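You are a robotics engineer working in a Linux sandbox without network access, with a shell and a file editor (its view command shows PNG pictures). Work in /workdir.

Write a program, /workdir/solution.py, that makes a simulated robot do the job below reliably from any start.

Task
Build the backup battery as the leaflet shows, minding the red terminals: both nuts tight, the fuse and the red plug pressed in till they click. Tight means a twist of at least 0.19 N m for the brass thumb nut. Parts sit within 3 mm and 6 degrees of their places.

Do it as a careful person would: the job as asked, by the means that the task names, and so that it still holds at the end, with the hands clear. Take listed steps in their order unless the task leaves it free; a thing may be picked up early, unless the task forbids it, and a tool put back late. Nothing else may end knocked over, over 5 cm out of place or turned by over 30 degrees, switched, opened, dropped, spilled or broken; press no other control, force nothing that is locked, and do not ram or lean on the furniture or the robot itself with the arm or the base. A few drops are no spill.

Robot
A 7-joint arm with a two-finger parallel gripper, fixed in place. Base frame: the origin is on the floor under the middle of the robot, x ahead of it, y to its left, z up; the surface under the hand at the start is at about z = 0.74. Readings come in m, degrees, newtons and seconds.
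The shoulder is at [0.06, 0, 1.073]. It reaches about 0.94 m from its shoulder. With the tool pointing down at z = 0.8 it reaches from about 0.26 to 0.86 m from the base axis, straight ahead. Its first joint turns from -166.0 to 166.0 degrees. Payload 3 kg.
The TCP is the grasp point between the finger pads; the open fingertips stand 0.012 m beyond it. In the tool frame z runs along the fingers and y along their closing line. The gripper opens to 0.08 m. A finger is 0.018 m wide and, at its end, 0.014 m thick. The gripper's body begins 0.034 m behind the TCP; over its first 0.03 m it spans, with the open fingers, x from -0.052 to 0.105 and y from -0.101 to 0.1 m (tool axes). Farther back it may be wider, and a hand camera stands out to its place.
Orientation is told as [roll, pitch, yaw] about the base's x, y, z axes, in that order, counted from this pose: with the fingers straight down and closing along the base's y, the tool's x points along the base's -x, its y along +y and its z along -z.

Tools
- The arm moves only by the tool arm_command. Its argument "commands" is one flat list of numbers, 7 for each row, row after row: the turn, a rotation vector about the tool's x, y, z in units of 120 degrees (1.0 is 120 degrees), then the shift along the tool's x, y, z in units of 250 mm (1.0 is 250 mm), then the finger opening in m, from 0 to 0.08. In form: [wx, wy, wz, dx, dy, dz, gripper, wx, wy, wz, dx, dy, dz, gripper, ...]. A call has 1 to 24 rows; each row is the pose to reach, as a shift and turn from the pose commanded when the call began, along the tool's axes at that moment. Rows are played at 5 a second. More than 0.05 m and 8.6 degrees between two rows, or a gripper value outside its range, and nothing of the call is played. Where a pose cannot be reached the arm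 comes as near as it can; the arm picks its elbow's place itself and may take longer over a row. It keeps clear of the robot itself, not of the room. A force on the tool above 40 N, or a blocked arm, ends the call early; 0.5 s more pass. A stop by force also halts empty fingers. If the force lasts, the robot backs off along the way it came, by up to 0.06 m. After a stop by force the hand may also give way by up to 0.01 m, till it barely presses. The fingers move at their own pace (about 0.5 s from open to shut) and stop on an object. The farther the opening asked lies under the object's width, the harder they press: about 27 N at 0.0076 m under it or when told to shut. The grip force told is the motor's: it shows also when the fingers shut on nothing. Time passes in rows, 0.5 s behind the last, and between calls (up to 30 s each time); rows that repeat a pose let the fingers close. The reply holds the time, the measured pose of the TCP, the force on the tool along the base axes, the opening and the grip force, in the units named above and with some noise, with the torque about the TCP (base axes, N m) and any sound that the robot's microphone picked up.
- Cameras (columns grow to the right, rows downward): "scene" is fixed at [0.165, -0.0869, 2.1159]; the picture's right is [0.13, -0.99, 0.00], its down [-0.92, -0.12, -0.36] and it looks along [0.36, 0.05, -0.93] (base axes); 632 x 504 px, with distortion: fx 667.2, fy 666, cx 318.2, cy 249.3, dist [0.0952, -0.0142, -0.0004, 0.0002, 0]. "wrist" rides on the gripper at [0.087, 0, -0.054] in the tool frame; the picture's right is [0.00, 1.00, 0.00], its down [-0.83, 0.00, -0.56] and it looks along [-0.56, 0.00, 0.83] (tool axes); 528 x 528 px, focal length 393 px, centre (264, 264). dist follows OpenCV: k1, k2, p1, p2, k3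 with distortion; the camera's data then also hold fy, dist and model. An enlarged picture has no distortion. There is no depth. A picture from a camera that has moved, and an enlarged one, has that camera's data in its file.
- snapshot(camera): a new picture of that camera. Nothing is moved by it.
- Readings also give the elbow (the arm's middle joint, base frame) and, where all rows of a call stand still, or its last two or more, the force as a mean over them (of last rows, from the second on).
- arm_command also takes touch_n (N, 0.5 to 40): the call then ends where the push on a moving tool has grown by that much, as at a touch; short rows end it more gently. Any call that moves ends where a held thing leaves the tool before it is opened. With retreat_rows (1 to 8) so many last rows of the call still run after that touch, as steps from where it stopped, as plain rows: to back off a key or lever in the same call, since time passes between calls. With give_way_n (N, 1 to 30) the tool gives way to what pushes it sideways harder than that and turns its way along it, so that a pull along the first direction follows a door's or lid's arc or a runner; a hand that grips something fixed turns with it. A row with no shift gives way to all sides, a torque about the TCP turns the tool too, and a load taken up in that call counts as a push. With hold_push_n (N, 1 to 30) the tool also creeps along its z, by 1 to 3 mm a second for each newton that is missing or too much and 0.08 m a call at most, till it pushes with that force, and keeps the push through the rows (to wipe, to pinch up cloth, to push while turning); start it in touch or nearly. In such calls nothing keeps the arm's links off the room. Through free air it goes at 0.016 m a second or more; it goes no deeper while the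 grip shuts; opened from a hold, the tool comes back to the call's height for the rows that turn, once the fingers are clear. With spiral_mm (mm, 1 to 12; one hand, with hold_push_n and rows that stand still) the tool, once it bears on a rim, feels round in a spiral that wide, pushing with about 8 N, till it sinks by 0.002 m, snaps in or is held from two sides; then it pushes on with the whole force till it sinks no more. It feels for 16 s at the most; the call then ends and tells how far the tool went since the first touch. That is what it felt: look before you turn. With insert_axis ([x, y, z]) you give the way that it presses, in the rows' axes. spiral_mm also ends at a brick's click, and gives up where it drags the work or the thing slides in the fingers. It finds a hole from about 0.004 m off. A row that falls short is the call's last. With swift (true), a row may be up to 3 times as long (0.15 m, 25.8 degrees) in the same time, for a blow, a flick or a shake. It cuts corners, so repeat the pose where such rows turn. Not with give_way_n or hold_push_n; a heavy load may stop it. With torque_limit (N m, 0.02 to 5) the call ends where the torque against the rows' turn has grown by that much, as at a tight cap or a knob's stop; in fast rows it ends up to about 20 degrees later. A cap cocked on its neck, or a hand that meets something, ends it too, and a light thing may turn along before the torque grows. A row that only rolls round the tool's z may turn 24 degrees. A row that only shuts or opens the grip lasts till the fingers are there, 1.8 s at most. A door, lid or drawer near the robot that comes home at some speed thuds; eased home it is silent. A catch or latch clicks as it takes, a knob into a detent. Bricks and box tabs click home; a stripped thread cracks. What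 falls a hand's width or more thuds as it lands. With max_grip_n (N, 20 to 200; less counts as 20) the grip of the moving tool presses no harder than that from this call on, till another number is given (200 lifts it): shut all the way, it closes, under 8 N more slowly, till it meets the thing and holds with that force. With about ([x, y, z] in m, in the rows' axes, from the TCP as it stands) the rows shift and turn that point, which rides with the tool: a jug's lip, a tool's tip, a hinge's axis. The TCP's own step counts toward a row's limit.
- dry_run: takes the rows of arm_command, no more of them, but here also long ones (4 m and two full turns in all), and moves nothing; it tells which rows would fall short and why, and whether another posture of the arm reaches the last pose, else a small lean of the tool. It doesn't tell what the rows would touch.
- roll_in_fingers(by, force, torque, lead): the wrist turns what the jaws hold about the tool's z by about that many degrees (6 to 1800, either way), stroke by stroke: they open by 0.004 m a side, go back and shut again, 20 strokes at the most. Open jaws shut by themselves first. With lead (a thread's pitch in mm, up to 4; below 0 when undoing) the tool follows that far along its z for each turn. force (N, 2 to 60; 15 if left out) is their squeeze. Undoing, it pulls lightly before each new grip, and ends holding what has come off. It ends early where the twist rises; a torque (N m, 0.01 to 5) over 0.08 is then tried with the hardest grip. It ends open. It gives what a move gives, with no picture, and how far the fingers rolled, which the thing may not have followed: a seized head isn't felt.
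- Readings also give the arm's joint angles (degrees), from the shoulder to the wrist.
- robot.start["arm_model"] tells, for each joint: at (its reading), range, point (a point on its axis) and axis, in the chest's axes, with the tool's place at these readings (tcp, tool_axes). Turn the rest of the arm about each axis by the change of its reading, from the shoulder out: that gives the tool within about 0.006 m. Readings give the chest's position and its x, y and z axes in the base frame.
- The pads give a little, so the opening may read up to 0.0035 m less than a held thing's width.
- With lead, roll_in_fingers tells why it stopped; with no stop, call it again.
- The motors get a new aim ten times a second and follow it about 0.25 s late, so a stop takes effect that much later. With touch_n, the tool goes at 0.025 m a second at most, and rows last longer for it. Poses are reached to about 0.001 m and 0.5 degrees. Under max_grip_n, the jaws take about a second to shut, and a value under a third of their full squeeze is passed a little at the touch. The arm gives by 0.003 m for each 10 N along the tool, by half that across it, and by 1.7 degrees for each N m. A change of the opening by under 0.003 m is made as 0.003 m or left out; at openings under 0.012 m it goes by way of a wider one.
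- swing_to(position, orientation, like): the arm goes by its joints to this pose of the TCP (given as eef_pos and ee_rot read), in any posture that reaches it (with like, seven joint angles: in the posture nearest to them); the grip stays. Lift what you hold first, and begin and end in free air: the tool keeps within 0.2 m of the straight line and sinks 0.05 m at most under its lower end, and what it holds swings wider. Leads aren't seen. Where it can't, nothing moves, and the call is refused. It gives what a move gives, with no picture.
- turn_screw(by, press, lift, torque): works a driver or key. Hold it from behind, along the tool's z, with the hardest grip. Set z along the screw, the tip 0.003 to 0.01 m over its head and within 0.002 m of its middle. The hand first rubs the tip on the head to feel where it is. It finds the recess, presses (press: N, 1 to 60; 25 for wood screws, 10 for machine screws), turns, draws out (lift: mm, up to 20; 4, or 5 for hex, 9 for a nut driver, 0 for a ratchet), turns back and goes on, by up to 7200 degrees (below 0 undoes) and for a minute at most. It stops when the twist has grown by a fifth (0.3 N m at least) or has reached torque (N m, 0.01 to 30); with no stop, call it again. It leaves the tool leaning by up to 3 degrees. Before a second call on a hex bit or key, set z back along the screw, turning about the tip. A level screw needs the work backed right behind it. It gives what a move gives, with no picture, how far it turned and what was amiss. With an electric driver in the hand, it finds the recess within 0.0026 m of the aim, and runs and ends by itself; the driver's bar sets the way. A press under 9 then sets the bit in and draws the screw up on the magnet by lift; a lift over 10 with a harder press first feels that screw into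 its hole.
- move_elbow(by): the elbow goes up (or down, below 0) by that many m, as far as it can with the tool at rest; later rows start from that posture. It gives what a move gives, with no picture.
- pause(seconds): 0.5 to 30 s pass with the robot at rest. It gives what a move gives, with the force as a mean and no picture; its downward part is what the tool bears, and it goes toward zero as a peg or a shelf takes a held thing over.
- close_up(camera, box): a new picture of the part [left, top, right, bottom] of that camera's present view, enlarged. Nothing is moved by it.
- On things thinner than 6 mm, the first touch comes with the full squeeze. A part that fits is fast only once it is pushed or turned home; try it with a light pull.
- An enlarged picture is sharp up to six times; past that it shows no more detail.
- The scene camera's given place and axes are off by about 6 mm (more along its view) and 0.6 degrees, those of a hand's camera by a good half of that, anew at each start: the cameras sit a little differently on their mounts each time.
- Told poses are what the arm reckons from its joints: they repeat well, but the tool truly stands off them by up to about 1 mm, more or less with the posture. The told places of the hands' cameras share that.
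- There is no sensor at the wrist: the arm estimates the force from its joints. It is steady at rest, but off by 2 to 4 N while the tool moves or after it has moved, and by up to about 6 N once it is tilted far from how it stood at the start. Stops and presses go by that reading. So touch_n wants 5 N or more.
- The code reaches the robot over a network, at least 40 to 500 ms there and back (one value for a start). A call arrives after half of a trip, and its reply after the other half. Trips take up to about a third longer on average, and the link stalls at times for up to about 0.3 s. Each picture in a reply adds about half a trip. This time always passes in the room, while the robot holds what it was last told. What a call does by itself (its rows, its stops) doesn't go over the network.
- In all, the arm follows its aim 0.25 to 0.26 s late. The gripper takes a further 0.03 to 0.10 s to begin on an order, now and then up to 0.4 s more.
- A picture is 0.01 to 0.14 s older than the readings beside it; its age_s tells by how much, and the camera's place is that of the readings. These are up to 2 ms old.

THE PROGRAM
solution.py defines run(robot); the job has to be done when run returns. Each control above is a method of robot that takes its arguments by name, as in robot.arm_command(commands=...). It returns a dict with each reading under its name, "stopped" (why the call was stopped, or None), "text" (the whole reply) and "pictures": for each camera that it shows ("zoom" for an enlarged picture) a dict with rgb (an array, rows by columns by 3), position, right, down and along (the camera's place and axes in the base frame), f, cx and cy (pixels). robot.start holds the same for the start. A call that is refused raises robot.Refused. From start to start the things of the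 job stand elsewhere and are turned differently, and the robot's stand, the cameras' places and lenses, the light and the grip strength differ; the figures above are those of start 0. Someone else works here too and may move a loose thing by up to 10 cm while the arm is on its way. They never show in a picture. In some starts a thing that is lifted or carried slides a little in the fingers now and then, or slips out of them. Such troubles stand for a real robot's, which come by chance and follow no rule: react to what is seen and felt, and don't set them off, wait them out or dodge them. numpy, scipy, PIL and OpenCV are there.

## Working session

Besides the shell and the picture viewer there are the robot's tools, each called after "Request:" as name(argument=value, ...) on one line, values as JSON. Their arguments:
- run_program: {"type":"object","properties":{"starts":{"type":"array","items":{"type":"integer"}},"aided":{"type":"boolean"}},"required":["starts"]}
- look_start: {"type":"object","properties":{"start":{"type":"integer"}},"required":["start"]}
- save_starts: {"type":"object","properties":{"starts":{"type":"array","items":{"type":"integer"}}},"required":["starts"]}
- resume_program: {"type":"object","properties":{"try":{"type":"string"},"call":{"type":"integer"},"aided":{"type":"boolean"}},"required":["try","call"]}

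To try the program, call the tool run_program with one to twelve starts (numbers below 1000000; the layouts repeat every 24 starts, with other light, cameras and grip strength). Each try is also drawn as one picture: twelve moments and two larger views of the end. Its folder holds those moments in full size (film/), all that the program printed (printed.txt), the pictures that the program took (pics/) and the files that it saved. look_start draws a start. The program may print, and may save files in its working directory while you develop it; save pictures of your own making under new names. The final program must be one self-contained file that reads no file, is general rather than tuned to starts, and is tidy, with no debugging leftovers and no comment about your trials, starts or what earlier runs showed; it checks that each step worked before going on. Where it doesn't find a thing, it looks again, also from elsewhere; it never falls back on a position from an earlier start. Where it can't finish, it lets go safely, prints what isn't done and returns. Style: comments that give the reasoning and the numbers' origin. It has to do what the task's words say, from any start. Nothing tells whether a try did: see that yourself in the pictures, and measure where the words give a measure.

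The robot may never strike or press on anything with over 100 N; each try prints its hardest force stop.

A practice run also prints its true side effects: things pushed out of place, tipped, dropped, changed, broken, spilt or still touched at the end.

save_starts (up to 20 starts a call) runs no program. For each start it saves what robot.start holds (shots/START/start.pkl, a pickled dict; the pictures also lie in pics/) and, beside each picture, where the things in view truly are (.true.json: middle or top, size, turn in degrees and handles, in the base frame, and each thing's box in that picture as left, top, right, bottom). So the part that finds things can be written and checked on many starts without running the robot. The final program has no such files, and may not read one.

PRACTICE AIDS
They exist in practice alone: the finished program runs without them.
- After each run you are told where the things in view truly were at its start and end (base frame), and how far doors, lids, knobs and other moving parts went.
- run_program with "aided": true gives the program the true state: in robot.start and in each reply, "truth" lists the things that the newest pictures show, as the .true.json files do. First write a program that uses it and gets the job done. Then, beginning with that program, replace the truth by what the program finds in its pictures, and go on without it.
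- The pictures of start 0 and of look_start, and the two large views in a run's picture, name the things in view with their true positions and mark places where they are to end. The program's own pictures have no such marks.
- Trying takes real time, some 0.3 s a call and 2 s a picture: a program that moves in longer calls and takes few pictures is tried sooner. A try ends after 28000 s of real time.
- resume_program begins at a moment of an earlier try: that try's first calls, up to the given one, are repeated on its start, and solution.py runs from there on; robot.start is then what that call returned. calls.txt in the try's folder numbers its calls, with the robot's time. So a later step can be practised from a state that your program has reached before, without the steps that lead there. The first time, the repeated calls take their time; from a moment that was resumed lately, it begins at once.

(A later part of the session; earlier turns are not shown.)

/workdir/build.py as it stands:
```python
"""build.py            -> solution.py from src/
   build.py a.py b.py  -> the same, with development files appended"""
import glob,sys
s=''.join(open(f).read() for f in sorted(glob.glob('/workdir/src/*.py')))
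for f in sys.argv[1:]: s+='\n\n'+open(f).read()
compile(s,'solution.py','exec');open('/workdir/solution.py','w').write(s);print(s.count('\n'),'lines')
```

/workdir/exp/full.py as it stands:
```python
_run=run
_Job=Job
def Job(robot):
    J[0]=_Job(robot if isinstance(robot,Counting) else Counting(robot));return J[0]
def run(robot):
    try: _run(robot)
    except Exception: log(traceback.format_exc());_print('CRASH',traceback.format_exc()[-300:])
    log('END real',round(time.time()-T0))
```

```bash
cd /workdir && cat src/h_bench.py
```

```text
# ---------------------------------------------------------------- what stands where

class Bench:
    """The things on the table, kept up to date from the hand camera, and the ways between them."""

    def __init__(self, arm):
        self.arm, self.optics, self.rng = arm, Optics(), np.random.default_rng(0)
        self.things = []  # all but the held one
        self.built = []  # those of them that make up the battery so far, the frame first
        self.held = self.in_hand = None
        self.width = 0.0  # of the held part between the pads
        self.load_edges = 1.0  # the share of its edges that were last found
        self.trusted = []  # things that seemed gone since the last grip, but were found in their places
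        pictures = arm.robot.start["pictures"]
        self.lens = View(pictures["wrist"], self.optics)
        self.camera = inv(arm.T) @ self.lens.told
        # The fixed camera is aimed at the work, so it tells in which direction to look.
        eye, along = (np.array(pictures["scene"][key], float) for key in ("position", "along"))
        self.ahead = pose(rz(heading(eye + along * (TABLE - eye[2]) / along[2])))
        self.places = apply(self.ahead, np.stack(np.meshgrid(
            np.arange(0.15, 1.1, 0.007), np.arange(-0.7, 0.7, 0.007), [TABLE], indexing="ij"), -1)[:, :, 0])
        self.margin = None  # how far inside the table's edge the places lie

    def named(self, name):
        return [thing for thing in self.things if thing.name == name]

    def obstacles(self, *ignored):
        return [TABLE_TOP] + [thing for thing in self.things if thing not in ignored]

    def distance_to(self, thing):
        """From each of the places to the thing's footprint."""
        sides = ConvexHull(thing.corners[:, :2]).equations
        return (self.places[..., :2] @ sides[:, :2].T + sides[:, 2]).max(-1)

    def load(self):
        return self.held.at(self.arm.T @ self.in_hand)

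    def carried(self):
        return hand(self.arm.opening) + ([self.held.at(self.in_hand)] if self.held else [])

    # ---- getting about

    def loft(self, T, q, floor):
        """The way up from T till nothing hangs lower than floor over the table: straight up as far as
        the arm reaches, then drawn in toward the robot. Returns two poses and the last one's posture."""
        rise = max(0, TABLE + floor - min(apply(T, thing.corners)[:, 2].min() for thing in self.carried()))
        straight = pose(p=np.linspace(rise, 0, 12)[:, None] * UP) @ T
        drawn = pose(p=rise * UP - np.arange(0, 0.3, 0.02)[:, None] * unit(T[:3, 3] * (1, 1, 0))) @ T
        first = straight[self.arm.kin.solve(straight, q)[1].argmax()]
        postures, reached = self.arm.kin.solve(drawn, q, relax=0.2)
        return first, drawn[reached.argmax()], postures[reached.argmax()]

    def clear_between(self, *poses):
        poses = np.array(poses)
        return clearance(poses[:-1], self.carried(), self.obstacles(), np.diff(poses[:, :3, 3], axis=0)).min() > 0

    def travel(self, T, q):
        """Up, across by the joints, and down to T: as low as leaves 25 mm of room all the way."""
        arm = self.arm
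        distance, angle = gap(arm.T, T)
        if distance < 0.06 and angle < 15 and np.abs(arm.q - q).max() < 40 and self.clear_between(arm.T, T):
            return self.go(T)
        for floor, detour in ((0.13, 0), (0.19, 0), (0.25, 0), (0.25, 0.1), (0.3, 0.15)):
            (a0, a1, qa), (b0, b1, qb) = self.loft(arm.T, arm.q, floor), self.loft(T, q, floor)
            stops = [(b1, qb)]
            if detour:
                half = arm.kin.forward((qa + qb) / 2)[0][0]
                half[:3, 3] = unit(half[:3, 3] * (1, 1, 0)) * (0.62 - detour) + UP * max(a1[2, 3], b1[2, 3])
                postures, reached = arm.kin.solve(half, (qa + qb) / 2)
                stops = [(half, postures[0])] * int(reached[0]) + stops
            corners = [qa] + [posture for _, posture in stops]
            way = arm.kin.forward(np.concatenate([np.linspace(*leg, 30) for leg in itertools.pairwise(corners)]))[0]
            if clearance(way, self.carried(), self.obstacles()).min() < 25 * MM or not self.clear_between(b1, b0, T):
                continue
            if gap(arm.T, a1)[0] > 5 * MM:
                self.go(a0, a1)
            try:
                swung = all(arm.swing(*stop) for stop in stops)
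            except Setback:
                continue
            self.check_hold()
            if swung:
                return self.go(b0, T)
        raise Setback("no free way")

    def go(self, *goals):
        done = self.arm.move(*goals)
        self.check_hold()
        if not done:
            raise Setback(f"stopped on the way: {self.arm.state['stopped']}")

    def check_hold(self):
        """Fingers that have closed up have lost their part. It is looked for once it lies still."""
        if self.held and self.arm.opening < max(0.5 * MM, 0.3 * self.width):
            part = self.release()
            part.T = shift(z=-part.lift) @ part.T
            self.arm.set_jaws(0.06)
            self.recover(part)
            raise Setback(f"the {part.name} slipped out of the fingers")

    def hold(self, part, in_hand, width):
        self.things.remove(part)
        self.held, self.in_hand, self.width, self.load_edges = part, in_hand, width, 1.0
        self.trusted, part.views = [], []

    def release(self):
        """Count the held part among the things on the table again."""
        part, part.T = self.held, self.arm.T @ self.in_hand
        self.things.append(part)
        self.held, self.arm.tip = None, np.zeros(3)
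        return part

    # ---- taking pictures

    def look(self, *details, wide=True):
        """A picture from where the hand is, and enlarged ones round each of the sets of points."""
        T, robot, side = self.arm.T, self.arm.robot, self.lens.size[0]
        cover = fingers(T, self.arm.opening) + ([self.load()] if self.held else [])
        pictures = [robot.snapshot(camera="wrist")["pictures"]["wrist"]] if wide else []
        for points in details:
            uv = self.lens.pixels(apply(inv(T @ self.camera @ self.optics.mount), points)).clip(0, side)
            size = np.clip(np.ptp(uv, axis=0).max() * 1.1 + 30, side / 5, side)
            corner = np.clip((uv.min(0) + uv.max(0) - size) / 2, 0, side - size)
            if size < 0.8 * side or not pictures:
                box = np.r_[corner, corner + size].clip(0, side).tolist()
                pictures.append(robot.close_up(camera="wrist", box=box)["pictures"]["zoom"])
        return [View(picture, self.optics, cover) for picture in pictures]

    def vantage(self, point, distance, views=(), lowest=0.0):
        """Go where the camera has the point in plain sight, from another side than the views had."""
        R = np.array([rz(yaw) @ ry(lean) @ DOWN for yaw in range(0, 360, 20) for lean in (-12, 4, 20)] * 2)
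        sight = self.camera[:3, :3] @ unit((0, -0.15, 1))  # above the picture's middle, clear of the fingers
        ranges = np.repeat((distance, distance + 0.07), len(R) // 2)
        eyes = point - R @ sight * ranges[:, None]
        poses = pose(R, eyes - R @ self.camera[:3, 3])
        q, usable = self.arm.kin.postures(poses)
        usable &= (clearance(poses, self.carried(), self.obstacles()) > 28 * MM) & (poses[:, 2, 3] > TABLE + lowest)
        if not usable.any():
            raise Setback("no place to look from")
        others = [thing for thing in self.things if np.linalg.norm(thing.middle - point) > 15 * MM]
        cost = np.abs(q - self.arm.q).max(1) / 200 + 10 * ranges + 1000 * ~usable
        for k in np.nonzero(usable)[0]:
            cost[k] += 4 * hidden(point + 12 * MM * DIRECTIONS[:100:8], eyes[k], others).mean()
            cost[k] -= min([angle_between(eyes[k] - point, view.eye - point) for view in views] + [50]) / 25
        self.travel(poses[cost.argmin()], q[cost.argmin()])

    def sweep(self, aside=0):
        """Pictures of the whole working area, on two arcs well above the leaflet's top (1 m)."""
        views = []
        for radius, height, lean, order in ((0.5, 1.17, 14, 1), (0.68, 1.14, 8, -1)):
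            for azimuth in range(-40, 41, 20)[::order]:
                T = self.ahead @ pose(rz(azimuth + aside)) @ pose(ry(lean) @ DOWN, (radius, 0, height))
                q, reached = self.arm.kin.postures(T)
                if reached[0]:
                    self.travel(T, q[0])
                    views += self.look()
        return views

    # ---- finding things

    def paint(self, views, *ignored):
        for view in views:
            view.paint(thing for thing in self.things if thing not in ignored)

    def locate(self, thing, views, lead, rests, guesses=(), spreads=(3, 2, 1.2)):
        """Give the thing the best pose near the lead. Returns how well the colours (-1 to 1) and the
        edges (0 to 1) bear that out. The views have to be painted without it."""
        def fit(T):
            trial = thing.at(T)
            edges = settle(trial, views, [other for other in self.things if other is not thing], rests, spreads)
            score, area = (a[0] for a in agreement(thing.shape, trial.T[None], views))
            return edges * score, score / (area + 1e-9), edges, trial.T

        poses = list(guesses)
        for T in search(thing.shape, views, lead, self.rng, rests):
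            if len(poses) < 4 and all(np.greater(gap(T, other), (0.02, 40)).any() for other in poses):
                poses.append(T)
        _, colours, edges, thing.T = max(map(fit, poses), key=lambda result: result[0])
        if orient(thing, views):
            _, colours, edges, thing.T = fit(thing.T)
        return colours, edges

    def seek(self, thing, views, rests):
        """Look for the thing anywhere on the table or on the battery. The views have to be painted."""
        ceiling = (0.4 * self.margin).clip(0, 0.06)  # higher up, the room would show past the table's edge
        if self.built:
            ceiling[self.distance_to(self.built[0]) < 0.01] = 0.2
        heights = np.arange(0.007, ceiling.max(), 0.014)
        grid, finds = self.places[:, :, None] + heights[:, None] * UP, []
        best = list(leads(thing.shape, views, grid, heights < ceiling[..., None]))
        for lead in best[:6] + best[:2] * 4:  # the search goes by chance, so the best leads get more tries
            thing.views = nearest_views(views, lead, 4)
            colours, edges = self.locate(thing, thing.views, lead, rests)
            if colours > 0.2 and edges > 0.25:
                finds.append((colours * edges, thing.T, thing.views))
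                if colours > 0.45 and edges > 0.38:
                    break
        if finds:
            _, thing.T, thing.views = max(finds, key=lambda find: find[0])
            for view in views:
                view.add(thing)
        return bool(finds)

    def gather(self, views, *names):
        for name in names:
            thing = Thing(name, SHAPES[name], np.eye(4))
            if self.seek(thing, views, RESTS[name]):
                self.things.append(thing)

    def survey(self):
        """Find everything. Large things come first, so that their pixels can't pass for small ones."""
        views = []
        for aside in (0, 10, -10):
            views += self.sweep(aside)
            self.optics.white = white_of(views)
            leaflets = find_leaflet(views)
            self.things = list(leaflets)
            self.paint(views)
            self.margin = table_margin(views, self.places)
            self.gather(views, "frame")
            self.built = self.named("frame")
            if self.built and leaflets:
                break
        if not self.built:
            raise Setback("the frame is nowhere to be seen")
        close = []
        for _ in range(5):
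            self.vantage(self.built[0].middle, 0.3, close, lowest=0.22)
            close += self.look()
        views += close
        self.calibrate(self.built, views)
        self.things[:len(leaflets)] = find_leaflet(views) or leaflets
        self.paint(views)
        self.gather(views, *["cell"] * 4)
        self.calibrate([thing for thing in self.things if thing.T[2, 2] > 0.99], views)
        # The dividers hide each other and their rack, so all four are looked for as one.
        pieces = [Thing("divider", SHAPES["divider"], T) for T in RACK_SLOTS] + [Thing("rack", SHAPES["rack"], np.eye(4))]
        whole = Thing("rack", joined(pieces, np.eye(4)), np.eye(4))
        if self.seek(whole, views, STANDING):
            for piece in pieces:
                piece.T, piece.views = whole.T @ piece.T, list(whole.views)
            self.things += pieces
        self.take_stock(views)

    def take_stock(self, views):
        """Look in the painted views for whatever isn't accounted for."""
        for name, count in STOCK.items():
            self.gather(views, *[name] * (count - len(self.named(name))))

    def calibrate(self, things, views):
        """Fit the camera's mount: only with the right one do the things stand still from all sides."""
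        for thing in things:
            thing.T = rested(thing, STANDING)[0]
        adjust(things, views, self.things, (4, 2.5, 1.5, 1, 0.7), ON_TABLE, calibrate=True)
        self.paint(views)
        for thing in things:
            orient(thing, views)

    # ---- keeping up to date

    def shows(self, thing, views):
        """How well the painted views' colours bear the thing out (-1 to 1), and the share of it that they see."""
        score, area = (a[0] for a in agreement(thing.shape, thing.T[None], views, rivals=0))
        return score / (area + 1e-9), area / np.median(thing.shape.patches[2].sum(1))

    def outlined(self, thing, views):
        """Whether the thing's edges are where they should be; they show even where glare washes its colour out."""
        others = [other for other in self.things if other is not thing]
        return adjust([thing.at(thing.T)], views, others, (1.5, 1), (1, 1, 1, 1, 1, 1)) > 0.35

    def recover(self, thing):
        """Find a thing that isn't where it was: look round its old place, then everywhere."""
        sought = self.built if thing in self.built else [thing]
        if thing in self.built:
            thing = Thing("battery", joined(self.built, self.built[0].T), self.built[0].T)
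        old, views = thing.T, []
        for everywhere in (False, True):
            if everywhere:
                views = self.sweep()
            else:
                for _ in range(3):
                    self.vantage(apply(old, thing.shape.centre), 0.36, views, lowest=0.2)
                    views += self.look()
            self.paint(views, *sought)
            if self.seek(thing, views, RESTS.get(thing.name, STANDING)):
                if thing.name == "battery":
                    self.shift_battery(thing.T)
                return
        if thing.name != "battery":
            self.things.remove(thing)
        raise Setback(f"a {thing.name} is nowhere to be seen")

    def shift_battery(self, T):
        change = T @ inv(self.built[0].T)
        for thing in self.built:
            thing.T = change @ thing.T

    def check_around(self, view, *ignored):
        """Someone may have moved things: whatever the view should show and doesn't is looked for."""
        self.paint([view])
        for thing in self.things:
            if thing.name != "leaflet" and thing not in self.built[1:] + self.trusted + list(ignored):
                (colours, seen), old = self.shows(thing, [view]), thing.middle
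                if seen > 0.4 and colours < 0 and not self.outlined(thing, [view]):
                    self.trusted.append(thing)
                    self.recover(thing)
                    raise Setback(f"a {thing.name} lies {np.linalg.norm(thing.middle - old):.3f} m from where it was")

    def inspect(self, part):
        """Fit a loose part closely from where the hand hovers."""
        views, old = self.look(part.corners), part.T
        self.check_around(views[0], part)
        self.paint(views + part.views, part)
        edges = settle(part, views, self.things, RESTS[part.name], (4, 2, 1))
        if edges < 0.5 and self.shows(part, views)[0] < 0.15:
            part.T = old
            self.recover(part)
            raise Setback(f"the {part.name} isn't where it was")
        part.views = views + (part.views[:3] if gap(old, part.T)[0] < 4 * MM else [])
        self.locate(part, part.views, part.middle, RESTS[part.name], [part.T], (2, 1.2, 0.7))
        part.T = nearest_twin(part.name, part.T, old)

    def sight_load(self, views):
        """Fit the held part in the fingers. The pads square it up, but it may slide and swivel on them:
        unless it shows as well as before and in the same place, it is sought from other poses too."""
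        T, load = self.arm.T, views[0].cover[2]

        def fit(start, *coarse):
            trial = load.at(start)
            if coarse:
                adjust([trial], views, self.things, coarse, (1.5, 8, 2, 5, 0.8, 5), T[:3, :3])
            return adjust([trial], views, self.things, (1.5, 0.8, 0.5), (1, 2, 1.5, 1.5, 0.6, 1.5), T[:3, :3]), trial.T

        for view in views:
            view.cover.remove(load)
        self.paint(views)
        edges, found = fit(load.T)
        if edges < 0.93 * self.load_edges or gap(found, load.T)[0] > 1.5 * MM:
            fits = [fit(shift(z=-drop * MM) @ load.T) for drop in range(3, 19, 3)] + [fit(load.T, 3, 2)]
            fits += [fit(start, 3, 2) for start in search_held(load, views, T, self.rng)[:3]]
            best = max(fits, key=lambda result: result[0])
            if best[0] > 1.06 * edges:
                edges, found = best
        self.load_edges, load.T = edges, found if edges > 0.3 else load.T
        self.in_hand = inv(T) @ load.T
        self.arm.tip = self.in_hand[:3, 3]
        for view in views:
            view.cover.append(load)

    def sight_battery(self, views, closely=()):
        """Fit all that is built as one piece, then the parts with these numbers by themselves. The slack
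        in height and tilt takes up the arm's own error in this posture, so that the fit is true as seen
        from the hand. Only where the edges don't bear out a small shift is a larger one tried."""
        frame, flat = self.built[0], rested(self.built[0], STANDING)[0]
        fits = []
        for spreads, slack in (((1.5, 0.8, 0.5), (0.1, 0.1, 0.4, 1, 1, 0.6)), ((5, 3, 1.5, 0.8, 0.5), ON_TABLE)):
            self.shift_battery(flat)
            fits.append((adjust(self.built, views, self.things, spreads, slack), frame.T))
            if fits[0][0] > 0.42:
                break
        edges, T = fits[-1] if fits[-1][0] > max(1.2 * fits[0][0], 0.35) else fits[0]
        self.shift_battery(T if edges > 0.2 else flat)
        for k in set(closely) - {0}:
            adjust([self.built[k]], views, self.things, (1, 0.6, 0.4), (0.3, 0.3, 0.7, 0.6, 0.6, 0.3))
        return edges
```

```bash
cd /workdir && cat src/i_plan.py src/g_arm.py
```

```text
# ---------------------------------------------------------------- the leaflet's steps

class Seat:
    """Where a part belongs: its pose in the frame's axes (mm), and the earlier parts that it fits to
    (0 is the frame, 1 the first cell put in, and so on). At the height gate over the seat it first meets
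    them; at the height stop it comes to rest, if it has to be screwed or pressed from there. aside is
    how far it keeps off a pillar till it is past that pillar's top."""

    def __init__(self, label, name, place, on, gate, stop=0, spin=0, aside=0):
        self.label, self.name, self.on, self.T = label, name, on, pose(rz(spin), np.array(place) * MM)
        self.gate, self.stop, self.aside = gate * MM, stop * MM, aside * MM

    def turned(self, spin):
        seat = copy.copy(self)
        seat.T = self.T @ pose(rz(spin))
        return seat


CELL_GATE, DIVIDER_GATE = 42.5 - FLOOR, FLOOR + 88 - RIB_TOP
LINK_Z, LID_Z, LINK_GATE = FLOOR + DISC_TOP, PILLAR_TOP + LID_TOP, POST_TOP - DISC_TOP
SEATS = [
    Seat("the frame", "frame", (0, 0, 0), (), 0),
    # Cells 1 and 3 have their red terminals at the back, then cells 2 and 4 have them in front.
    Seat("cell 1", "cell", (-1.5 * PITCH, 0, FLOOR), (0,), CELL_GATE, aside=2.5),
    Seat("cell 3", "cell", (0.5 * PITCH, 0, FLOOR), (0,), CELL_GATE),
    Seat("cell 2", "cell", (-0.5 * PITCH, 0, FLOOR), (0,), CELL_GATE, spin=180),
    Seat("cell 4", "cell", (1.5 * PITCH, 0, FLOOR), (0,), CELL_GATE, spin=180, aside=1.8),
    Seat("the left divider", "divider", (-PITCH, 0, RIB_TOP), (1, 3), DIVIDER_GATE),
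    Seat("the middle divider", "divider", (0, 0, RIB_TOP), (3, 2), DIVIDER_GATE),
    Seat("the right divider", "divider", (PITCH, 0, RIB_TOP), (2, 4), DIVIDER_GATE),
    Seat("the rear link", "link", (0, POST_Y, LINK_Z), (3, 2), LINK_GATE),
    Seat("the left front link", "link", (-PITCH, -POST_Y, LINK_Z), (1, 3), LINK_GATE),
    Seat("the right front link", "link", (PITCH, -POST_Y, LINK_Z), (2, 4), LINK_GATE),
    Seat("the lid", "lid", (0, 0, PILLAR_TOP), (0,), STUD_TOP - PILLAR_TOP),
    Seat("the left nut", "nut", (-STUD_X, 0, LID_Z), (0,), STUD_TOP - LID_Z, stop=6),
    Seat("the right nut", "nut", (STUD_X, 0, LID_Z), (0,), STUD_TOP - LID_Z, stop=6),
    Seat("the fuse", "fuse", (-SOCKET_X, 0, PILLAR_TOP + FUSE_SEAT - BLADE), (11,), BLADE, stop=6.5),
    Seat("the plug", "plug", (SOCKET_X, 0, PILLAR_TOP + PLUG_SEAT - PIN), (11,), PIN, stop=1.5),
]


def seat_pose(seat, built):
    """The seat as the parts that it fits to now stand."""
    poses = [built[k].T @ inv(SEATS[k].T) @ seat.T for k in seat.on]
    T = between(poses[0], poses[-1], 0.5)
    return pose(tipping(T[:3, 2], UP) @ T[:3, :3], T[:3, 3])


# ---------------------------------------------------------------- choosing grips

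HOVER = 0.09  # from this far over a grip the hand camera has the part in the middle of its picture
PUT_DOWN = {  # the ways that a part stays put on the bare table
    "cell": [np.eye(3), ry(90), ry(-90), rx(90), rx(-90)], "link": [np.eye(3), rx(90), rx(-90)],
    "nut": [np.eye(3), rx(90)], "lid": [rx(28)], "divider": [ry(90), ry(-90)],
    "fuse": [ry(90), ry(-90)], "plug": [ry(108), ry(-108)]}


ROOM_ON_HOLDER = Shape([block("table", 0, 0, 70, 44, 0, 20)])


def ajar(width):
    """The least opening that frees a part; under 12 mm the jaws would go by way of a wider one."""
    return max(width + 5 * MM, 13 * MM)


def way_up(tools):
    """The way out of a grip: as near to straight up as the pads' faces allow."""
    return unit(UP - tools[..., 2:3, 1] * tools[..., :3, 1])


class Station:
    """A pose of a part, what each grip costs there (inf where it won't do), and the arm's postures.
    If it is in a seat, stop is how far over its final place."""

    def __init__(self, bench, part, T, grips, seat=None, stop=0.0, room=1 * MM):
        self.T, self.seat, self.stop = T, seat, stop
        self.rise = HOVER
        if seat:  # so far over all that is built that a part which has slid in the fingers still clears it
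            top = max(thing.corners[:, 2].max() for thing in bench.built)
            self.rise = top + 28 * MM - part.at(T).corners[:, 2].min()
        tools, kin = T @ grips.poses, bench.arm.kin
        self.costs, self.postures = np.full(len(tools), np.inf), np.zeros((len(tools), 7))
        gaps, ways = np.zeros(len(tools)), way_up(tools) * self.rise
        usable = (tools[:, 2, 2] < -0.15) & (np.abs(tools[:, 2, 1]) < 0.65)
        if seat or angle_between(T[2, :3], part.T[2, :3]) > 30:
            usable &= grips.costs < Grips.SKEW
        for width in np.unique(grips.widths):
            k = np.nonzero(usable & (grips.widths == width))[0]
            k = k[clearance(tools[k], hand(ajar(width)), [TABLE_TOP, part.at(T)], ways[k], 2 * MM) > room - 1 * MM]
            gaps[k] = clearance(tools[k], hand(ajar(width)), bench.obstacles(part), ways[k], 7 * MM)
        k = np.nonzero(gaps > room)[0]
        if len(k):
            low, reached = kin.postures(tools[k])
            high, lifted = kin.solve(pose(p=ways[k]) @ tools[k], low, steps=20)
            lean = np.degrees(np.arccos(-tools[k, 2, 2].clip(-1)))
            cramped = (20 - np.minimum(kin.room(low), kin.room(high))).clip(0) / 14
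            cost = (lean / 45) ** 2 + 2 * (1 - gaps[k] / (7 * MM)) ** 2 + 2 * cramped ** 2
            if seat:  # a camera that is level with the seat sees little of it
                cost += 2 * (tools[k, 2, :3] @ bench.camera[:3, 3] < 20 * MM) + 100 * (stop - seat.stop)
            self.costs[k], self.postures[k] = np.where(reached & lifted, cost, np.inf), high


class Planner:
    REGRIP, DEAD_END = 4, 100  # the costs of putting a part down: to take it anew, or with no way on

    def __init__(self, bench):
        self.bench, self.grips = bench, {name: grips_on(name) for name in FACES}

    def goals(self, part, seat, grips):
        """A divider that is a third in its gap or more slides down the rest by itself."""
        T = seat_pose(seat, self.bench.built)
        return [Station(self.bench, part, T @ shift(z=stop) @ twin, grips, seat, stop) for twin in TWINS[part.name]
                for stop in ((0, 0.025, 0.048) if part.name == "divider" else (seat.stop,))]

    def layovers(self, part, seat, grips):
        """Stations on the two barest handy spots of the table, and where the hand can lean farther: for the
        flat parts on top of the wooden holder, and for the round-pinned plug in its socket, turned any way."""
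        bench = self.bench
        places, radius = bench.places, np.linalg.norm(bench.places[..., :2], axis=2)
        free = np.min([bench.margin.clip(None, 0.15)] + [bench.distance_to(t) for t in bench.things if t is not part], 0)
        merit = free - 0.3 * np.abs(radius - 0.52) - 0.06 * np.linalg.norm(places - bench.built[0].middle, axis=2)
        spots, stations = [], []
        for _ in range(2):
            spots.append(shift(*places.reshape(-1, 3)[merit.argmax()]))
            merit[np.linalg.norm(places - spots[-1][:3, 3], axis=2) < 0.15] = -1
        for holder in bench.named("holder") * (part.name in ("fuse", "divider")):
            top = upright(holder.T) @ shift(z=holder.shape.size[2])
            if clearance(top @ shift(z=0.003), [Thing("air", ROOM_ON_HOLDER, np.eye(4))], bench.obstacles(part))[0] > 0:
                spots.append(top)
        for spot, (k, rest) in itertools.product(spots, enumerate(PUT_DOWN[part.name])):
            if k == 0 or angle_between(rest[2], part.T[2, :3]) < 100:
                R = np.array([spot[:3, :3] @ rz(yaw) @ rest for yaw in range(0, 360, 45)])
                poses = laid(part.shape, R, np.tile(spot[:2, 3], (8, 1)), spot[2, 3] - TABLE)
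                stations += [Station(bench, part, T, grips) for T in poses]
        for other in [seat.turned(spin) for spin in range(30, 360, 30) if spin != 180 and part.name == "plug"]:
            stations.append(Station(bench, part, seat_pose(other, bench.built) @ shift(z=4 * MM), grips, other, 4 * MM))
        return stations

    def onward(self, stations, grips):
        """For each station and grip, the cost of the cheapest chain of grips from there to the seat."""
        left = np.array([0 if station.seat in SEATS else self.DEAD_END for station in stations])
        costs = np.array([station.costs for station in stations])
        for _ in range(3):
            arriving = (costs + left[:, None]).min(0) + grips.costs
            left = np.minimum(left, (costs + arriving).min(1) + self.REGRIP)
        return costs + left[:, None]

    def plan(self, parts, seat):
        """Which of the parts to take, with which grip, and the station to take it to. Plain ways
        are tried first, then ways by the table, then skew grips on one part after the other."""
        usual, best = self.grips[seat.name], (self.DEAD_END,)
        ways = [(part, usual, False) for part in parts] + [(part, usual, True) for part in parts]
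        goals = self.goals(parts[0], seat, usual)
        for part, grips, by_table in ways + [(part, usual + skew_grips(part), True) for part in parts]:
            if by_table and best[0] < (2 * self.REGRIP if grips is usual else self.DEAD_END):
                continue
            start = Station(self.bench, part, part.T, grips).costs + grips.costs
            if np.isinf(start.min()):
                continue
            stations = goals if grips is usual else self.goals(part, seat, grips)
            stations = stations + (self.layovers(part, seat, grips) if by_table else [])
            totals = start + self.onward(stations, grips)
            s, g = np.unravel_index(totals.argmin(), totals.shape)
            if totals[s, g] < best[0]:
                best = totals[s, g], part, Grips(grips.poses[g], grips.widths[[g]], [0]), stations[s]
        if len(best) == 1:
            raise Setback(f"no grip on a {seat.name} will do")
        return best[1:]

    def recheck(self, station):
        """The station as it is for the grip that the hand now has on its load; None if that won't do there."""
        bench = self.bench
        grip = Grips(inv(bench.in_hand), [bench.width], [0])
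        station = Station(bench, bench.held, station.T, grip, station.seat, station.stop, room=0)
        return station if np.isfinite(station.costs[0]) else None

    def replan(self, seat, regrip):
        """The best station for the load as it is now held; with regrip, one on the table."""
        bench = self.bench
        grips = Grips(inv(bench.in_hand), [bench.width], [self.REGRIP]) + self.grips[seat.name]
        stations = self.goals(bench.held, seat, grips) + self.layovers(bench.load(), seat, grips)
        totals = self.onward(stations, grips)[:, 0] + [np.inf if regrip and s.seat else 0 for s in stations]
        station = self.recheck(stations[totals.argmin()])
        if np.isinf(totals.min()) or not station:
            raise Setback(f"there is no place for the {seat.name} as it is held")
        return station


# ---------------------------------------------------------------- moving the arm

class Setback(Exception):
    """Something went amiss that a new look and a new try may mend."""


class Arm:
    GUARD = 10  # N: clear of the 2 to 6 N by which the force is misjudged in motion

    def __init__(self, robot):
        self.robot, self.state, self.kin = robot, robot.start, Kinematics(robot.start)
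        self.aim, self.asked = self.T, min(self.opening, 0.08)  # the pose and the opening last commanded
        self.tip = np.zeros(3)  # the point, in the tool's axes, whose place matters most
        self.snapped = False  # whether a catch has been heard to snap

    @property
    def T(self):
        return pose(Rotation.from_euler("xyz", self.state["ee_rot"], degrees=True).as_matrix() @ DOWN,
                    self.state["eef_pos"])

    @property
    def q(self):
        return np.array(self.state["joint angles"], float)

    @property
    def opening(self):
        return float(self.state["opening"])

    def call(self, control, aim, **arguments):
        """Work one of the robot's controls. Tells whether it ran through without a stop."""
        try:
            self.state = getattr(self.robot, control)(**arguments)
        except self.robot.Refused as refusal:
            raise Setback(f"{control} was refused: {refusal}") from None
        self.aim = self.T if self.state["stopped"] else aim
        self.snapped |= any(word in str(self.state.get("heard")) for word in ("snap", "click"))
        return not self.state["stopped"]

    def play(self, origin, poses, jaws=None, **options):
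        """One row for each pose, with an opening if given; origin stands for the pose last commanded."""
        jaws = [self.asked] * len(poses) if jaws is None else jaws
        for first in range(0, len(poses), 24):
            local, openings = inv(origin) @ np.array(poses[first:first + 24]), jaws[first:first + 24]
            rows = np.column_stack([np.degrees(rotvec_of(local[:, :3, :3])) / 120, local[:, :3, 3] / 0.25, openings])
            origin, self.asked = origin @ local[-1], openings[-1]
            if not self.call("arm_command", origin, commands=rows.ravel().tolist(), **options):
                return False
        return True

    def roll(self, angles, jaws=None, **options):
        """Rows that only turn about the tool's z, by these angles from where it is."""
        return self.play(self.aim, [self.aim @ pose(rz(angle)) for angle in angles], jaws, **options)

    def move(self, *goals, step=0.03, **options):
        """Straight from goal to goal, at step (m) a row. The arm stays up to 1 mm off its aim, partly
        by chance and partly for good, so each move takes out 0.6 of what the last one left at the tip."""
        distance, angle = gap(self.aim, self.T)
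        origin = self.T
        if distance < 3 * MM and angle < 0.6:
            origin = shift(*0.6 * (apply(self.T, self.tip) - apply(self.aim, self.tip))) @ self.aim
        poses = [origin]
        for goal in goals:
            start = poses[-1]
            distance, angle = gap(start, goal)
            n = int(max(distance / step, angle / 7)) + 1
            poses += [between(start, goal, (k + 1) / n) for k in range(n)]
        return self.play(origin, poses[1:], **options)

    def feel(self, *goals, force=GUARD):
        """Like move, but slowly, and ending at a touch."""
        return self.move(*goals, step=0.01, touch_n=force)

    def swing(self, T, q):
        return self.call("swing_to", T, position=T[:3, 3].tolist(), like=q.tolist(),
                         orientation=Rotation.from_matrix(T[:3, :3] @ DOWN).as_euler("xyz", degrees=True).tolist())

    def set_jaws(self, opening):
        self.roll([0] * 3, [min(opening, 0.08)] * 3)
```

```bash
cd /workdir && cp -r src src_v3 && python3 build.py exp/devrun.py exp/hooks.py exp/full.py && nproc && free -g && df -h /workdir | tail -1
```

```text
2122 lines
2
               total        used        free      shared  buff/cache   available
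Mem:               3           0           3           0           0           3
Swap:              0           0           0
/dev/vda        252G  2.8G   79G   4% /
```

Request:
run_program(starts=[24,25,26,27])

```text
start 24: the program ran to its end; ended at 945 s after 659 calls; force stops 1, the hardest at 64 N; side effects: none; picture: runs/028_start24/film.png
truly, at the start (base frame, m): battery frame middle [0.643, -0.114, 0.821], turned -88.0 degrees; blue battery cell middle [0.622, 0.325, 0.79], turned -75.0 degrees; blue battery cell middle [0.581, 0.107, 0.79], turned 83.0 degrees; blue battery cell middle [0.762, 0.168, 0.79], turned -168.0 degrees; blue battery cell middle [0.578, 0.268, 0.79], turned 90.0 degrees; green cell divider middle [0.669, 0.163, 0.796], turned -85.0 degrees; orange cell link middle [0.48, -0.413, 0.753], turned -171.0 degrees; green cell divider middle [0.673, 0.121, 0.796], turned -85.0 degrees; orange cell link middle [0.74, -0.192, 0.753], turned -6.0 degrees; green cell divider middle [0.676, 0.084, 0.796], turned -85.0 degrees; orange cell link middle [0.756, -0.143, 0.753], turned -152.0 degrees; black battery lid middle [0.877, -0.243, 0.764], turned -4.0 degrees; brass thumb nut middle [0.59, 0.016, 0.748], turned -86.0 degrees; brass thumb nut middle [0.556, -0.122, 0.748], turned -64.0 degrees; yellow fuse middle [0.641, 0.019, 0.744], turned -65.0 degrees; red isolator plug middle [0.461, -0.355, 0.749], turned 105.0 degrees
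truly, at the end (base frame, m): battery frame middle [0.643, -0.114, 0.821], turned -88.0 degrees; blue battery cell middle [0.642, -0.099, 0.799], turned 92.0 degrees; blue battery cell middle [0.645, -0.16, 0.799], turned 92.0 degrees; blue battery cell middle [0.644, -0.13, 0.799], turned -88.0 degrees; green cell divider middle [0.642, -0.084, 0.813], turned -88.0 degrees; orange cell link middle [0.661, -0.114, 0.853], turned 93.0 degrees; green cell divider middle [0.643, -0.115, 0.813], turned 92.0 degrees; orange cell link middle [0.624, -0.085, 0.853], turned 92.0 degrees; green cell divider middle [0.645, -0.146, 0.813], turned 92.0 degrees; orange cell link middle [0.626, -0.146, 0.853], turned -88.0 degrees; black battery lid middle [0.471, 0.208, 0.764], turned 45.0 degrees; brass thumb nut middle [0.59, 0.016, 0.748], turned -86.0 degrees; brass thumb nut middle [0.556, -0.122, 0.748], turned -64.0 degrees; yellow fuse middle [0.641, 0.019, 0.744], turned -65.0 degrees; red isolator plug middle [0.461, -0.355, 0.749], turned 105.0 degrees; divider rack middle [0.673, 0.121, 0.755], turned -85.0 degrees
the lid: a battery is nowhere to be seen
the lid: a battery is nowhere to be seen
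the lid: a battery is nowhere to be seen
the lid: the battery isn't where it was
the lid: no grip on a lid will do
the lid: no grip on a lid will do
the lid: no grip on a lid will do
the lid: no grip on a lid will do
the lid: no grip on a lid will do
the lid: no grip on a lid will do
the lid: no grip on a lid will do
the lid: no grip on a lid will do
the lid: no grip on a lid will do
Given up: the lid isn't in its place.
Not done: the lid, the left nut, the right nut, the fuse, the plug.

start 25: the program ran to its end; ended at 522 s after 343 calls; force stops 0; side effects: none; picture: runs/028_start25/film.png
truly, at the start (base frame, m): battery frame middle [0.543, 0.305, 0.821], turned 49.0 degrees; blue battery cell middle [0.392, 0.396, 0.79], turned 62.0 degrees; blue battery cell middle [0.572, 0.547, 0.79], turned -58.0 degrees; blue battery cell middle [0.719, 0.402, 0.79], turned -12.0 degrees; blue battery cell middle [0.551, 0.68, 0.79], turned 51.0 degrees; green cell divider middle [0.701, 0.562, 0.796], turned -93.0 degrees; orange cell link middle [0.585, -0.095, 0.753], turned 99.0 degrees; green cell divider middle [0.699, 0.519, 0.796], turned -93.0 degrees; orange cell link middle [0.603, 0.133, 0.767], turned 87.0 degrees; green cell divider middle [0.697, 0.482, 0.796], turned -93.0 degrees; orange cell link middle [0.792, 0.124, 0.753], turned -2.0 degrees; black battery lid middle [0.701, 0.212, 0.777], turned -91.0 degrees; brass thumb nut middle [0.785, 0.228, 0.748], turned 16.0 degrees; brass thumb nut middle [0.604, -0.072, 0.748], turned 120.0 degrees; yellow fuse middle [0.695, -0.109, 0.744], turned 157.0 degrees; red isolator plug middle [0.845, 0.106, 0.749], turned -178.0 degrees
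truly, at the end (base frame, m): battery frame middle [0.543, 0.305, 0.821], turned 49.0 degrees; blue battery cell middle [0.513, 0.27, 0.799], turned 49.0 degrees; blue battery cell middle [0.553, 0.317, 0.799], turned 49.0 degrees; blue battery cell middle [0.533, 0.294, 0.799], turned -131.0 degrees; blue battery cell middle [0.573, 0.34, 0.799], turned -131.0 degrees; green cell divider middle [0.685, 0.563, 0.783], turned -92.0 degrees; orange cell link middle [0.585, -0.095, 0.753], turned 99.0 degrees; green cell divider middle [0.543, 0.305, 0.813], turned -131.0 degrees; orange cell link middle [0.603, 0.133, 0.767], turned 87.0 degrees; green cell divider middle [0.523, 0.283, 0.813], turned -131.0 degrees; orange cell link middle [0.792, 0.124, 0.753], turned -2.0 degrees; black battery lid middle [0.701, 0.212, 0.777], turned -91.0 degrees; brass thumb nut middle [0.785, 0.228, 0.748], turned 16.0 degrees; brass thumb nut middle [0.604, -0.072, 0.748], turned 120.0 degrees; yellow fuse middle [0.695, -0.109, 0.744], turned 157.0 degrees; red isolator plug middle [0.845, 0.106, 0.749], turned -178.0 degrees
the right divider: no free way
the right divider: no free way
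the right divider: no free way
the right divider: no free way
the right divider: no free way
the right divider: no free way
the right divider: no free way
the right divider: no free way
the right divider: no free way
the right divider: no free way
the right divider: no free way
the right divider: no free way
the right divider: no free way
the right divider: no free way
Given up: the right divider isn't in its place.
Not done: the right divider, the rear link, the left front link, the right front link, the lid, the left nut, the right nut, the fuse, the plug.

start 26: the program ran to its end; ended at 751 s after 524 calls; force stops 0; side effects: none; picture: runs/028_start26/film.png
truly, at the start (base frame, m): battery frame middle [0.645, -0.022, 0.821], turned -77.0 degrees; blue battery cell middle [0.42, 0.315, 0.79], turned 7.0 degrees; blue battery cell middle [0.571, 0.252, 0.79], turned 2.0 degrees; blue battery cell middle [0.76, 0.183, 0.79], turned -144.0 degrees; blue battery cell middle [0.758, 0.028, 0.79], turned -159.0 degrees; green cell divider middle [0.641, 0.229, 0.796], turned -80.0 degrees; orange cell link middle [0.512, 0.078, 0.753], turned -39.0 degrees; green cell divider middle [0.648, 0.187, 0.796], turned -80.0 degrees; orange cell link middle [0.438, -0.056, 0.753], turned -98.0 degrees; green cell divider middle [0.655, 0.15, 0.796], turned -80.0 degrees; orange cell link middle [0.458, -0.374, 0.753], turned -161.0 degrees; black battery lid middle [0.799, -0.205, 0.764], turned -96.0 degrees; brass thumb nut middle [0.473, -0.283, 0.748], turned -80.0 degrees; brass thumb nut middle [0.526, -0.024, 0.748], turned -142.0 degrees; yellow fuse middle [0.496, -0.414, 0.744], turned 173.0 degrees; red isolator plug middle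 [0.614, -0.425, 0.749], turned 93.0 degrees
truly, at the end (base frame, m): battery frame middle [0.645, -0.022, 0.821], turned -77.0 degrees; blue battery cell middle [0.656, -0.066, 0.799], turned 103.0 degrees; blue battery cell middle [0.634, 0.023, 0.799], turned -77.0 degrees; blue battery cell middle [0.648, -0.037, 0.799], turned -77.0 degrees; blue battery cell middle [0.642, -0.007, 0.799], turned 103.0 degrees; green cell divider middle [0.638, 0.008, 0.813], turned 103.0 degrees; orange cell link middle [0.634, -0.056, 0.853], turned -77.0 degrees; green cell divider middle [0.645, -0.022, 0.813], turned 103.0 degrees; orange cell link middle [0.662, -0.018, 0.853], turned -77.0 degrees; green cell divider middle [0.652, -0.052, 0.813], turned -77.0 degrees; orange cell link middle [0.62, 0.004, 0.853], turned 102.0 degrees; black battery lid middle [0.82, -0.223, 0.764], turned -98.0 degrees; brass thumb nut middle [0.526, -0.024, 0.748], turned -142.0 degrees; lid rest middle [0.715, -0.275, 0.756], turned -90.0 degrees; link board middle [0.58, -0.21, 0.747], turned -90.0 degrees
the lid: the fingers met something on the way to the lid
the lid: the fingers met something on the way to the lid
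the lid: the fingers met something on the way to the lid
the lid: the fingers met something on the way to the lid
the lid: the fingers met something on the way to the lid
the lid: the fingers met something on the way to the lid
the lid: the fingers met something on the way to the lid
the lid: the fingers met something on the way to the lid
the lid: the fingers met something on the way to the lid
the lid: the fingers met something on the way to the lid
the lid: the fingers met something on the way to the lid
the lid: the fingers met something on the way to the lid
the lid: the fingers met something on the way to the lid
the lid: the fingers met something on the way to the lid
Given up: the lid isn't in its place.
Not done: the lid, the left nut, the right nut, the fuse, the plug.

start 27: the program ran to its end; ended at 727 s after 554 calls; force stops 0; side effects: none; picture: runs/028_start27/film.png
truly, at the start (base frame, m): battery frame middle [0.548, 0.4, 0.821], turned -40.0 degrees; blue battery cell middle [0.689, 0.493, 0.79], turned -111.0 degrees; blue battery cell middle [0.266, 0.459, 0.79], turned 124.0 degrees; blue battery cell middle [0.409, 0.352, 0.79], turned 14.0 degrees; blue battery cell middle [0.359, 0.431, 0.79], turned 44.0 degrees; green cell divider middle [0.381, 0.598, 0.796], turned -40.0 degrees; orange cell link middle [0.485, 0.321, 0.753], turned 22.0 degrees; green cell divider middle [0.414, 0.571, 0.796], turned -40.0 degrees; orange cell link middle [0.614, 0.564, 0.753], turned -25.0 degrees; green cell divider middle [0.443, 0.547, 0.796], turned -40.0 degrees; orange cell link middle [0.513, 0.176, 0.753], turned 110.0 degrees; black battery lid middle [0.807, 0.28, 0.78], turned 125.0 degrees; brass thumb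 nut middle [0.703, 0.131, 0.748], turned 165.0 degrees; brass thumb nut middle [0.736, 0.543, 0.748], turned 146.0 degrees; yellow fuse middle [0.632, 0.448, 0.744], turned 63.0 degrees; red isolator plug middle [0.441, 0.181, 0.749], turned 129.0 degrees
truly, at the end (base frame, m): battery frame middle [0.548, 0.4, 0.821], turned -40.0 degrees; blue battery cell middle [0.583, 0.37, 0.799], turned 140.0 degrees; blue battery cell middle [0.536, 0.41, 0.799], turned 140.0 degrees; blue battery cell middle [0.56, 0.39, 0.799], turned -40.0 degrees; blue battery cell middle [0.513, 0.43, 0.799], turned -40.0 degrees; green cell divider middle [0.525, 0.42, 0.813], turned 140.0 degrees; orange cell link middle [0.56, 0.366, 0.853], turned -40.0 degrees; green cell divider middle [0.549, 0.4, 0.813], turned 140.0 degrees; orange cell link middle [0.513, 0.405, 0.853], turned -40.0 degrees; green cell divider middle [0.571, 0.38, 0.813], turned -40.0 degrees; orange cell link middle [0.559, 0.413, 0.853], turned -40.0 degrees; black battery lid middle [0.815, 0.288, 0.78], turned 124.0 degrees; brass thumb nut middle [0.703, 0.131, 0.748], turned 165.0 degrees; brass thumb nut middle [0.736, 0.543, 0.748], turned 146.0 degrees; yellow fuse middle [0.632, 0.448, 0.744], turned 63.0 degrees; red isolator plug middle [0.441, 0.181, 0.749], turned 129.0 degrees
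the lid: the fingers met something on the way to the lid
the lid: the fingers met something on the way to the lid
the lid: the fingers met something on the way to the lid
the lid: the fingers met something on the way to the lid
the lid: the fingers met something on the way to the lid
the lid: the fingers met something on the way to the lid
the lid: the fingers met something on the way to the lid
the lid: the fingers met something on the way to the lid
the lid: the fingers met something on the way to the lid
the lid: the fingers met something on the way to the lid
the lid: the fingers met something on the way to the lid
the lid: the lid lies otherwise than it seemed
the lid: the fingers met something on the way to the lid
the lid: the fingers met something on the way to the lid
Given up: the lid isn't in its place.
Not done: the lid, the left nut, the right nut, the fuse, the plug.
```

```bash
cd /workdir; for s in 24 25 26 27; do echo == $s; grep -E "PRINT|END|VERIFY.*False|recover|SITS NOT" runs/028_start$s/log.txt | cut -c1-160 | uniq -f3 | head -20; done; ls runs/028_start24 | tail -20
```

```text
== 24
[ 269  356.2]   SITS NOT [-6.46  0.74  0.28]mm [0.3  4.24 1.83]deg
[ 485  658.0]   recover frame [ 0.64 -0.11  0.82] shows (np.float64(0.0), np.float64(0.0))
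[ 524  706.4] PRINT the lid: a battery is nowhere to be seen
[ 527  721.2]   recover frame [ 0.64 -0.11  0.82] shows (np.float64(0.0), np.float64(0.0))
[ 566  769.6] PRINT the lid: a battery is nowhere to be seen
[ 569  783.2]   recover frame [ 0.64 -0.11  0.82] shows (np.float64(0.0), np.float64(0.0))
[ 608  831.3] PRINT the lid: a battery is nowhere to be seen
[ 611  844.4]   recover frame [ 0.64 -0.11  0.82] shows (np.float64(0.0), np.float64(0.0))
[ 650  892.5] PRINT the lid: the battery isn't where it was
[ 658  912.7] PRINT the lid: no grip on a lid will do
[ 658  912.7] PRINT Given up: the lid isn't in its place.
[ 659  944.7] PRINT Not done: the lid, the left nut, the right nut, the fuse, the plug.
[ 659  944.7] END real 1143
== 25
[ 298  454.1] PRINT the right divider: no free way
[ 337  454.1] PRINT Given up: the right divider isn't in its place.
[ 343  522.0] PRINT Not done: the right divider, the rear link, the left front link, the right front link, the lid, the left nut, the right nut, the fuse, the p
[ 343  522.0] END real 610
== 26
[ 254  379.1]   SITS NOT [-8.6  -0.19  1.2 ]mm [ 0.09  5.95 -0.02]deg
[ 406  590.6] PRINT the lid: the fingers met something on the way to the lid
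[ 523  748.6] PRINT Given up: the lid isn't in its place.
[ 524  750.8] PRINT Not done: the lid, the left nut, the right nut, the fuse, the plug.
[ 524  750.8] END real 720
== 27
[ 442  586.9] PRINT the lid: the fingers met something on the way to the lid
[ 535  701.5] PRINT the lid: the lid lies otherwise than it seemed
[ 544  713.9] PRINT the lid: the fingers met something on the way to the lid
[ 553  725.1] PRINT Given up: the lid isn't in its place.
[ 554  727.0] PRINT Not done: the lid, the left nut, the right nut, the fuse, the plug.
[ 554  727.0] END real 724
v0456_bat.jpg
v0463_load.jpg
v0468_bat.jpg
v0468_ver.jpg
v0472_insp.jpg
v0481_load.jpg
v0485_bat.jpg
v0485_load.jpg
v0485_lost.jpg
v0527_bat.jpg
v0527_load.jpg
v0527_lost.jpg
v0569_bat.jpg
v0569_load.jpg
v0569_lost.jpg
v0611_bat.jpg
v0611_load.jpg
v0611_lost.jpg
v0650_found.jpg
v0653_load.jpg
```

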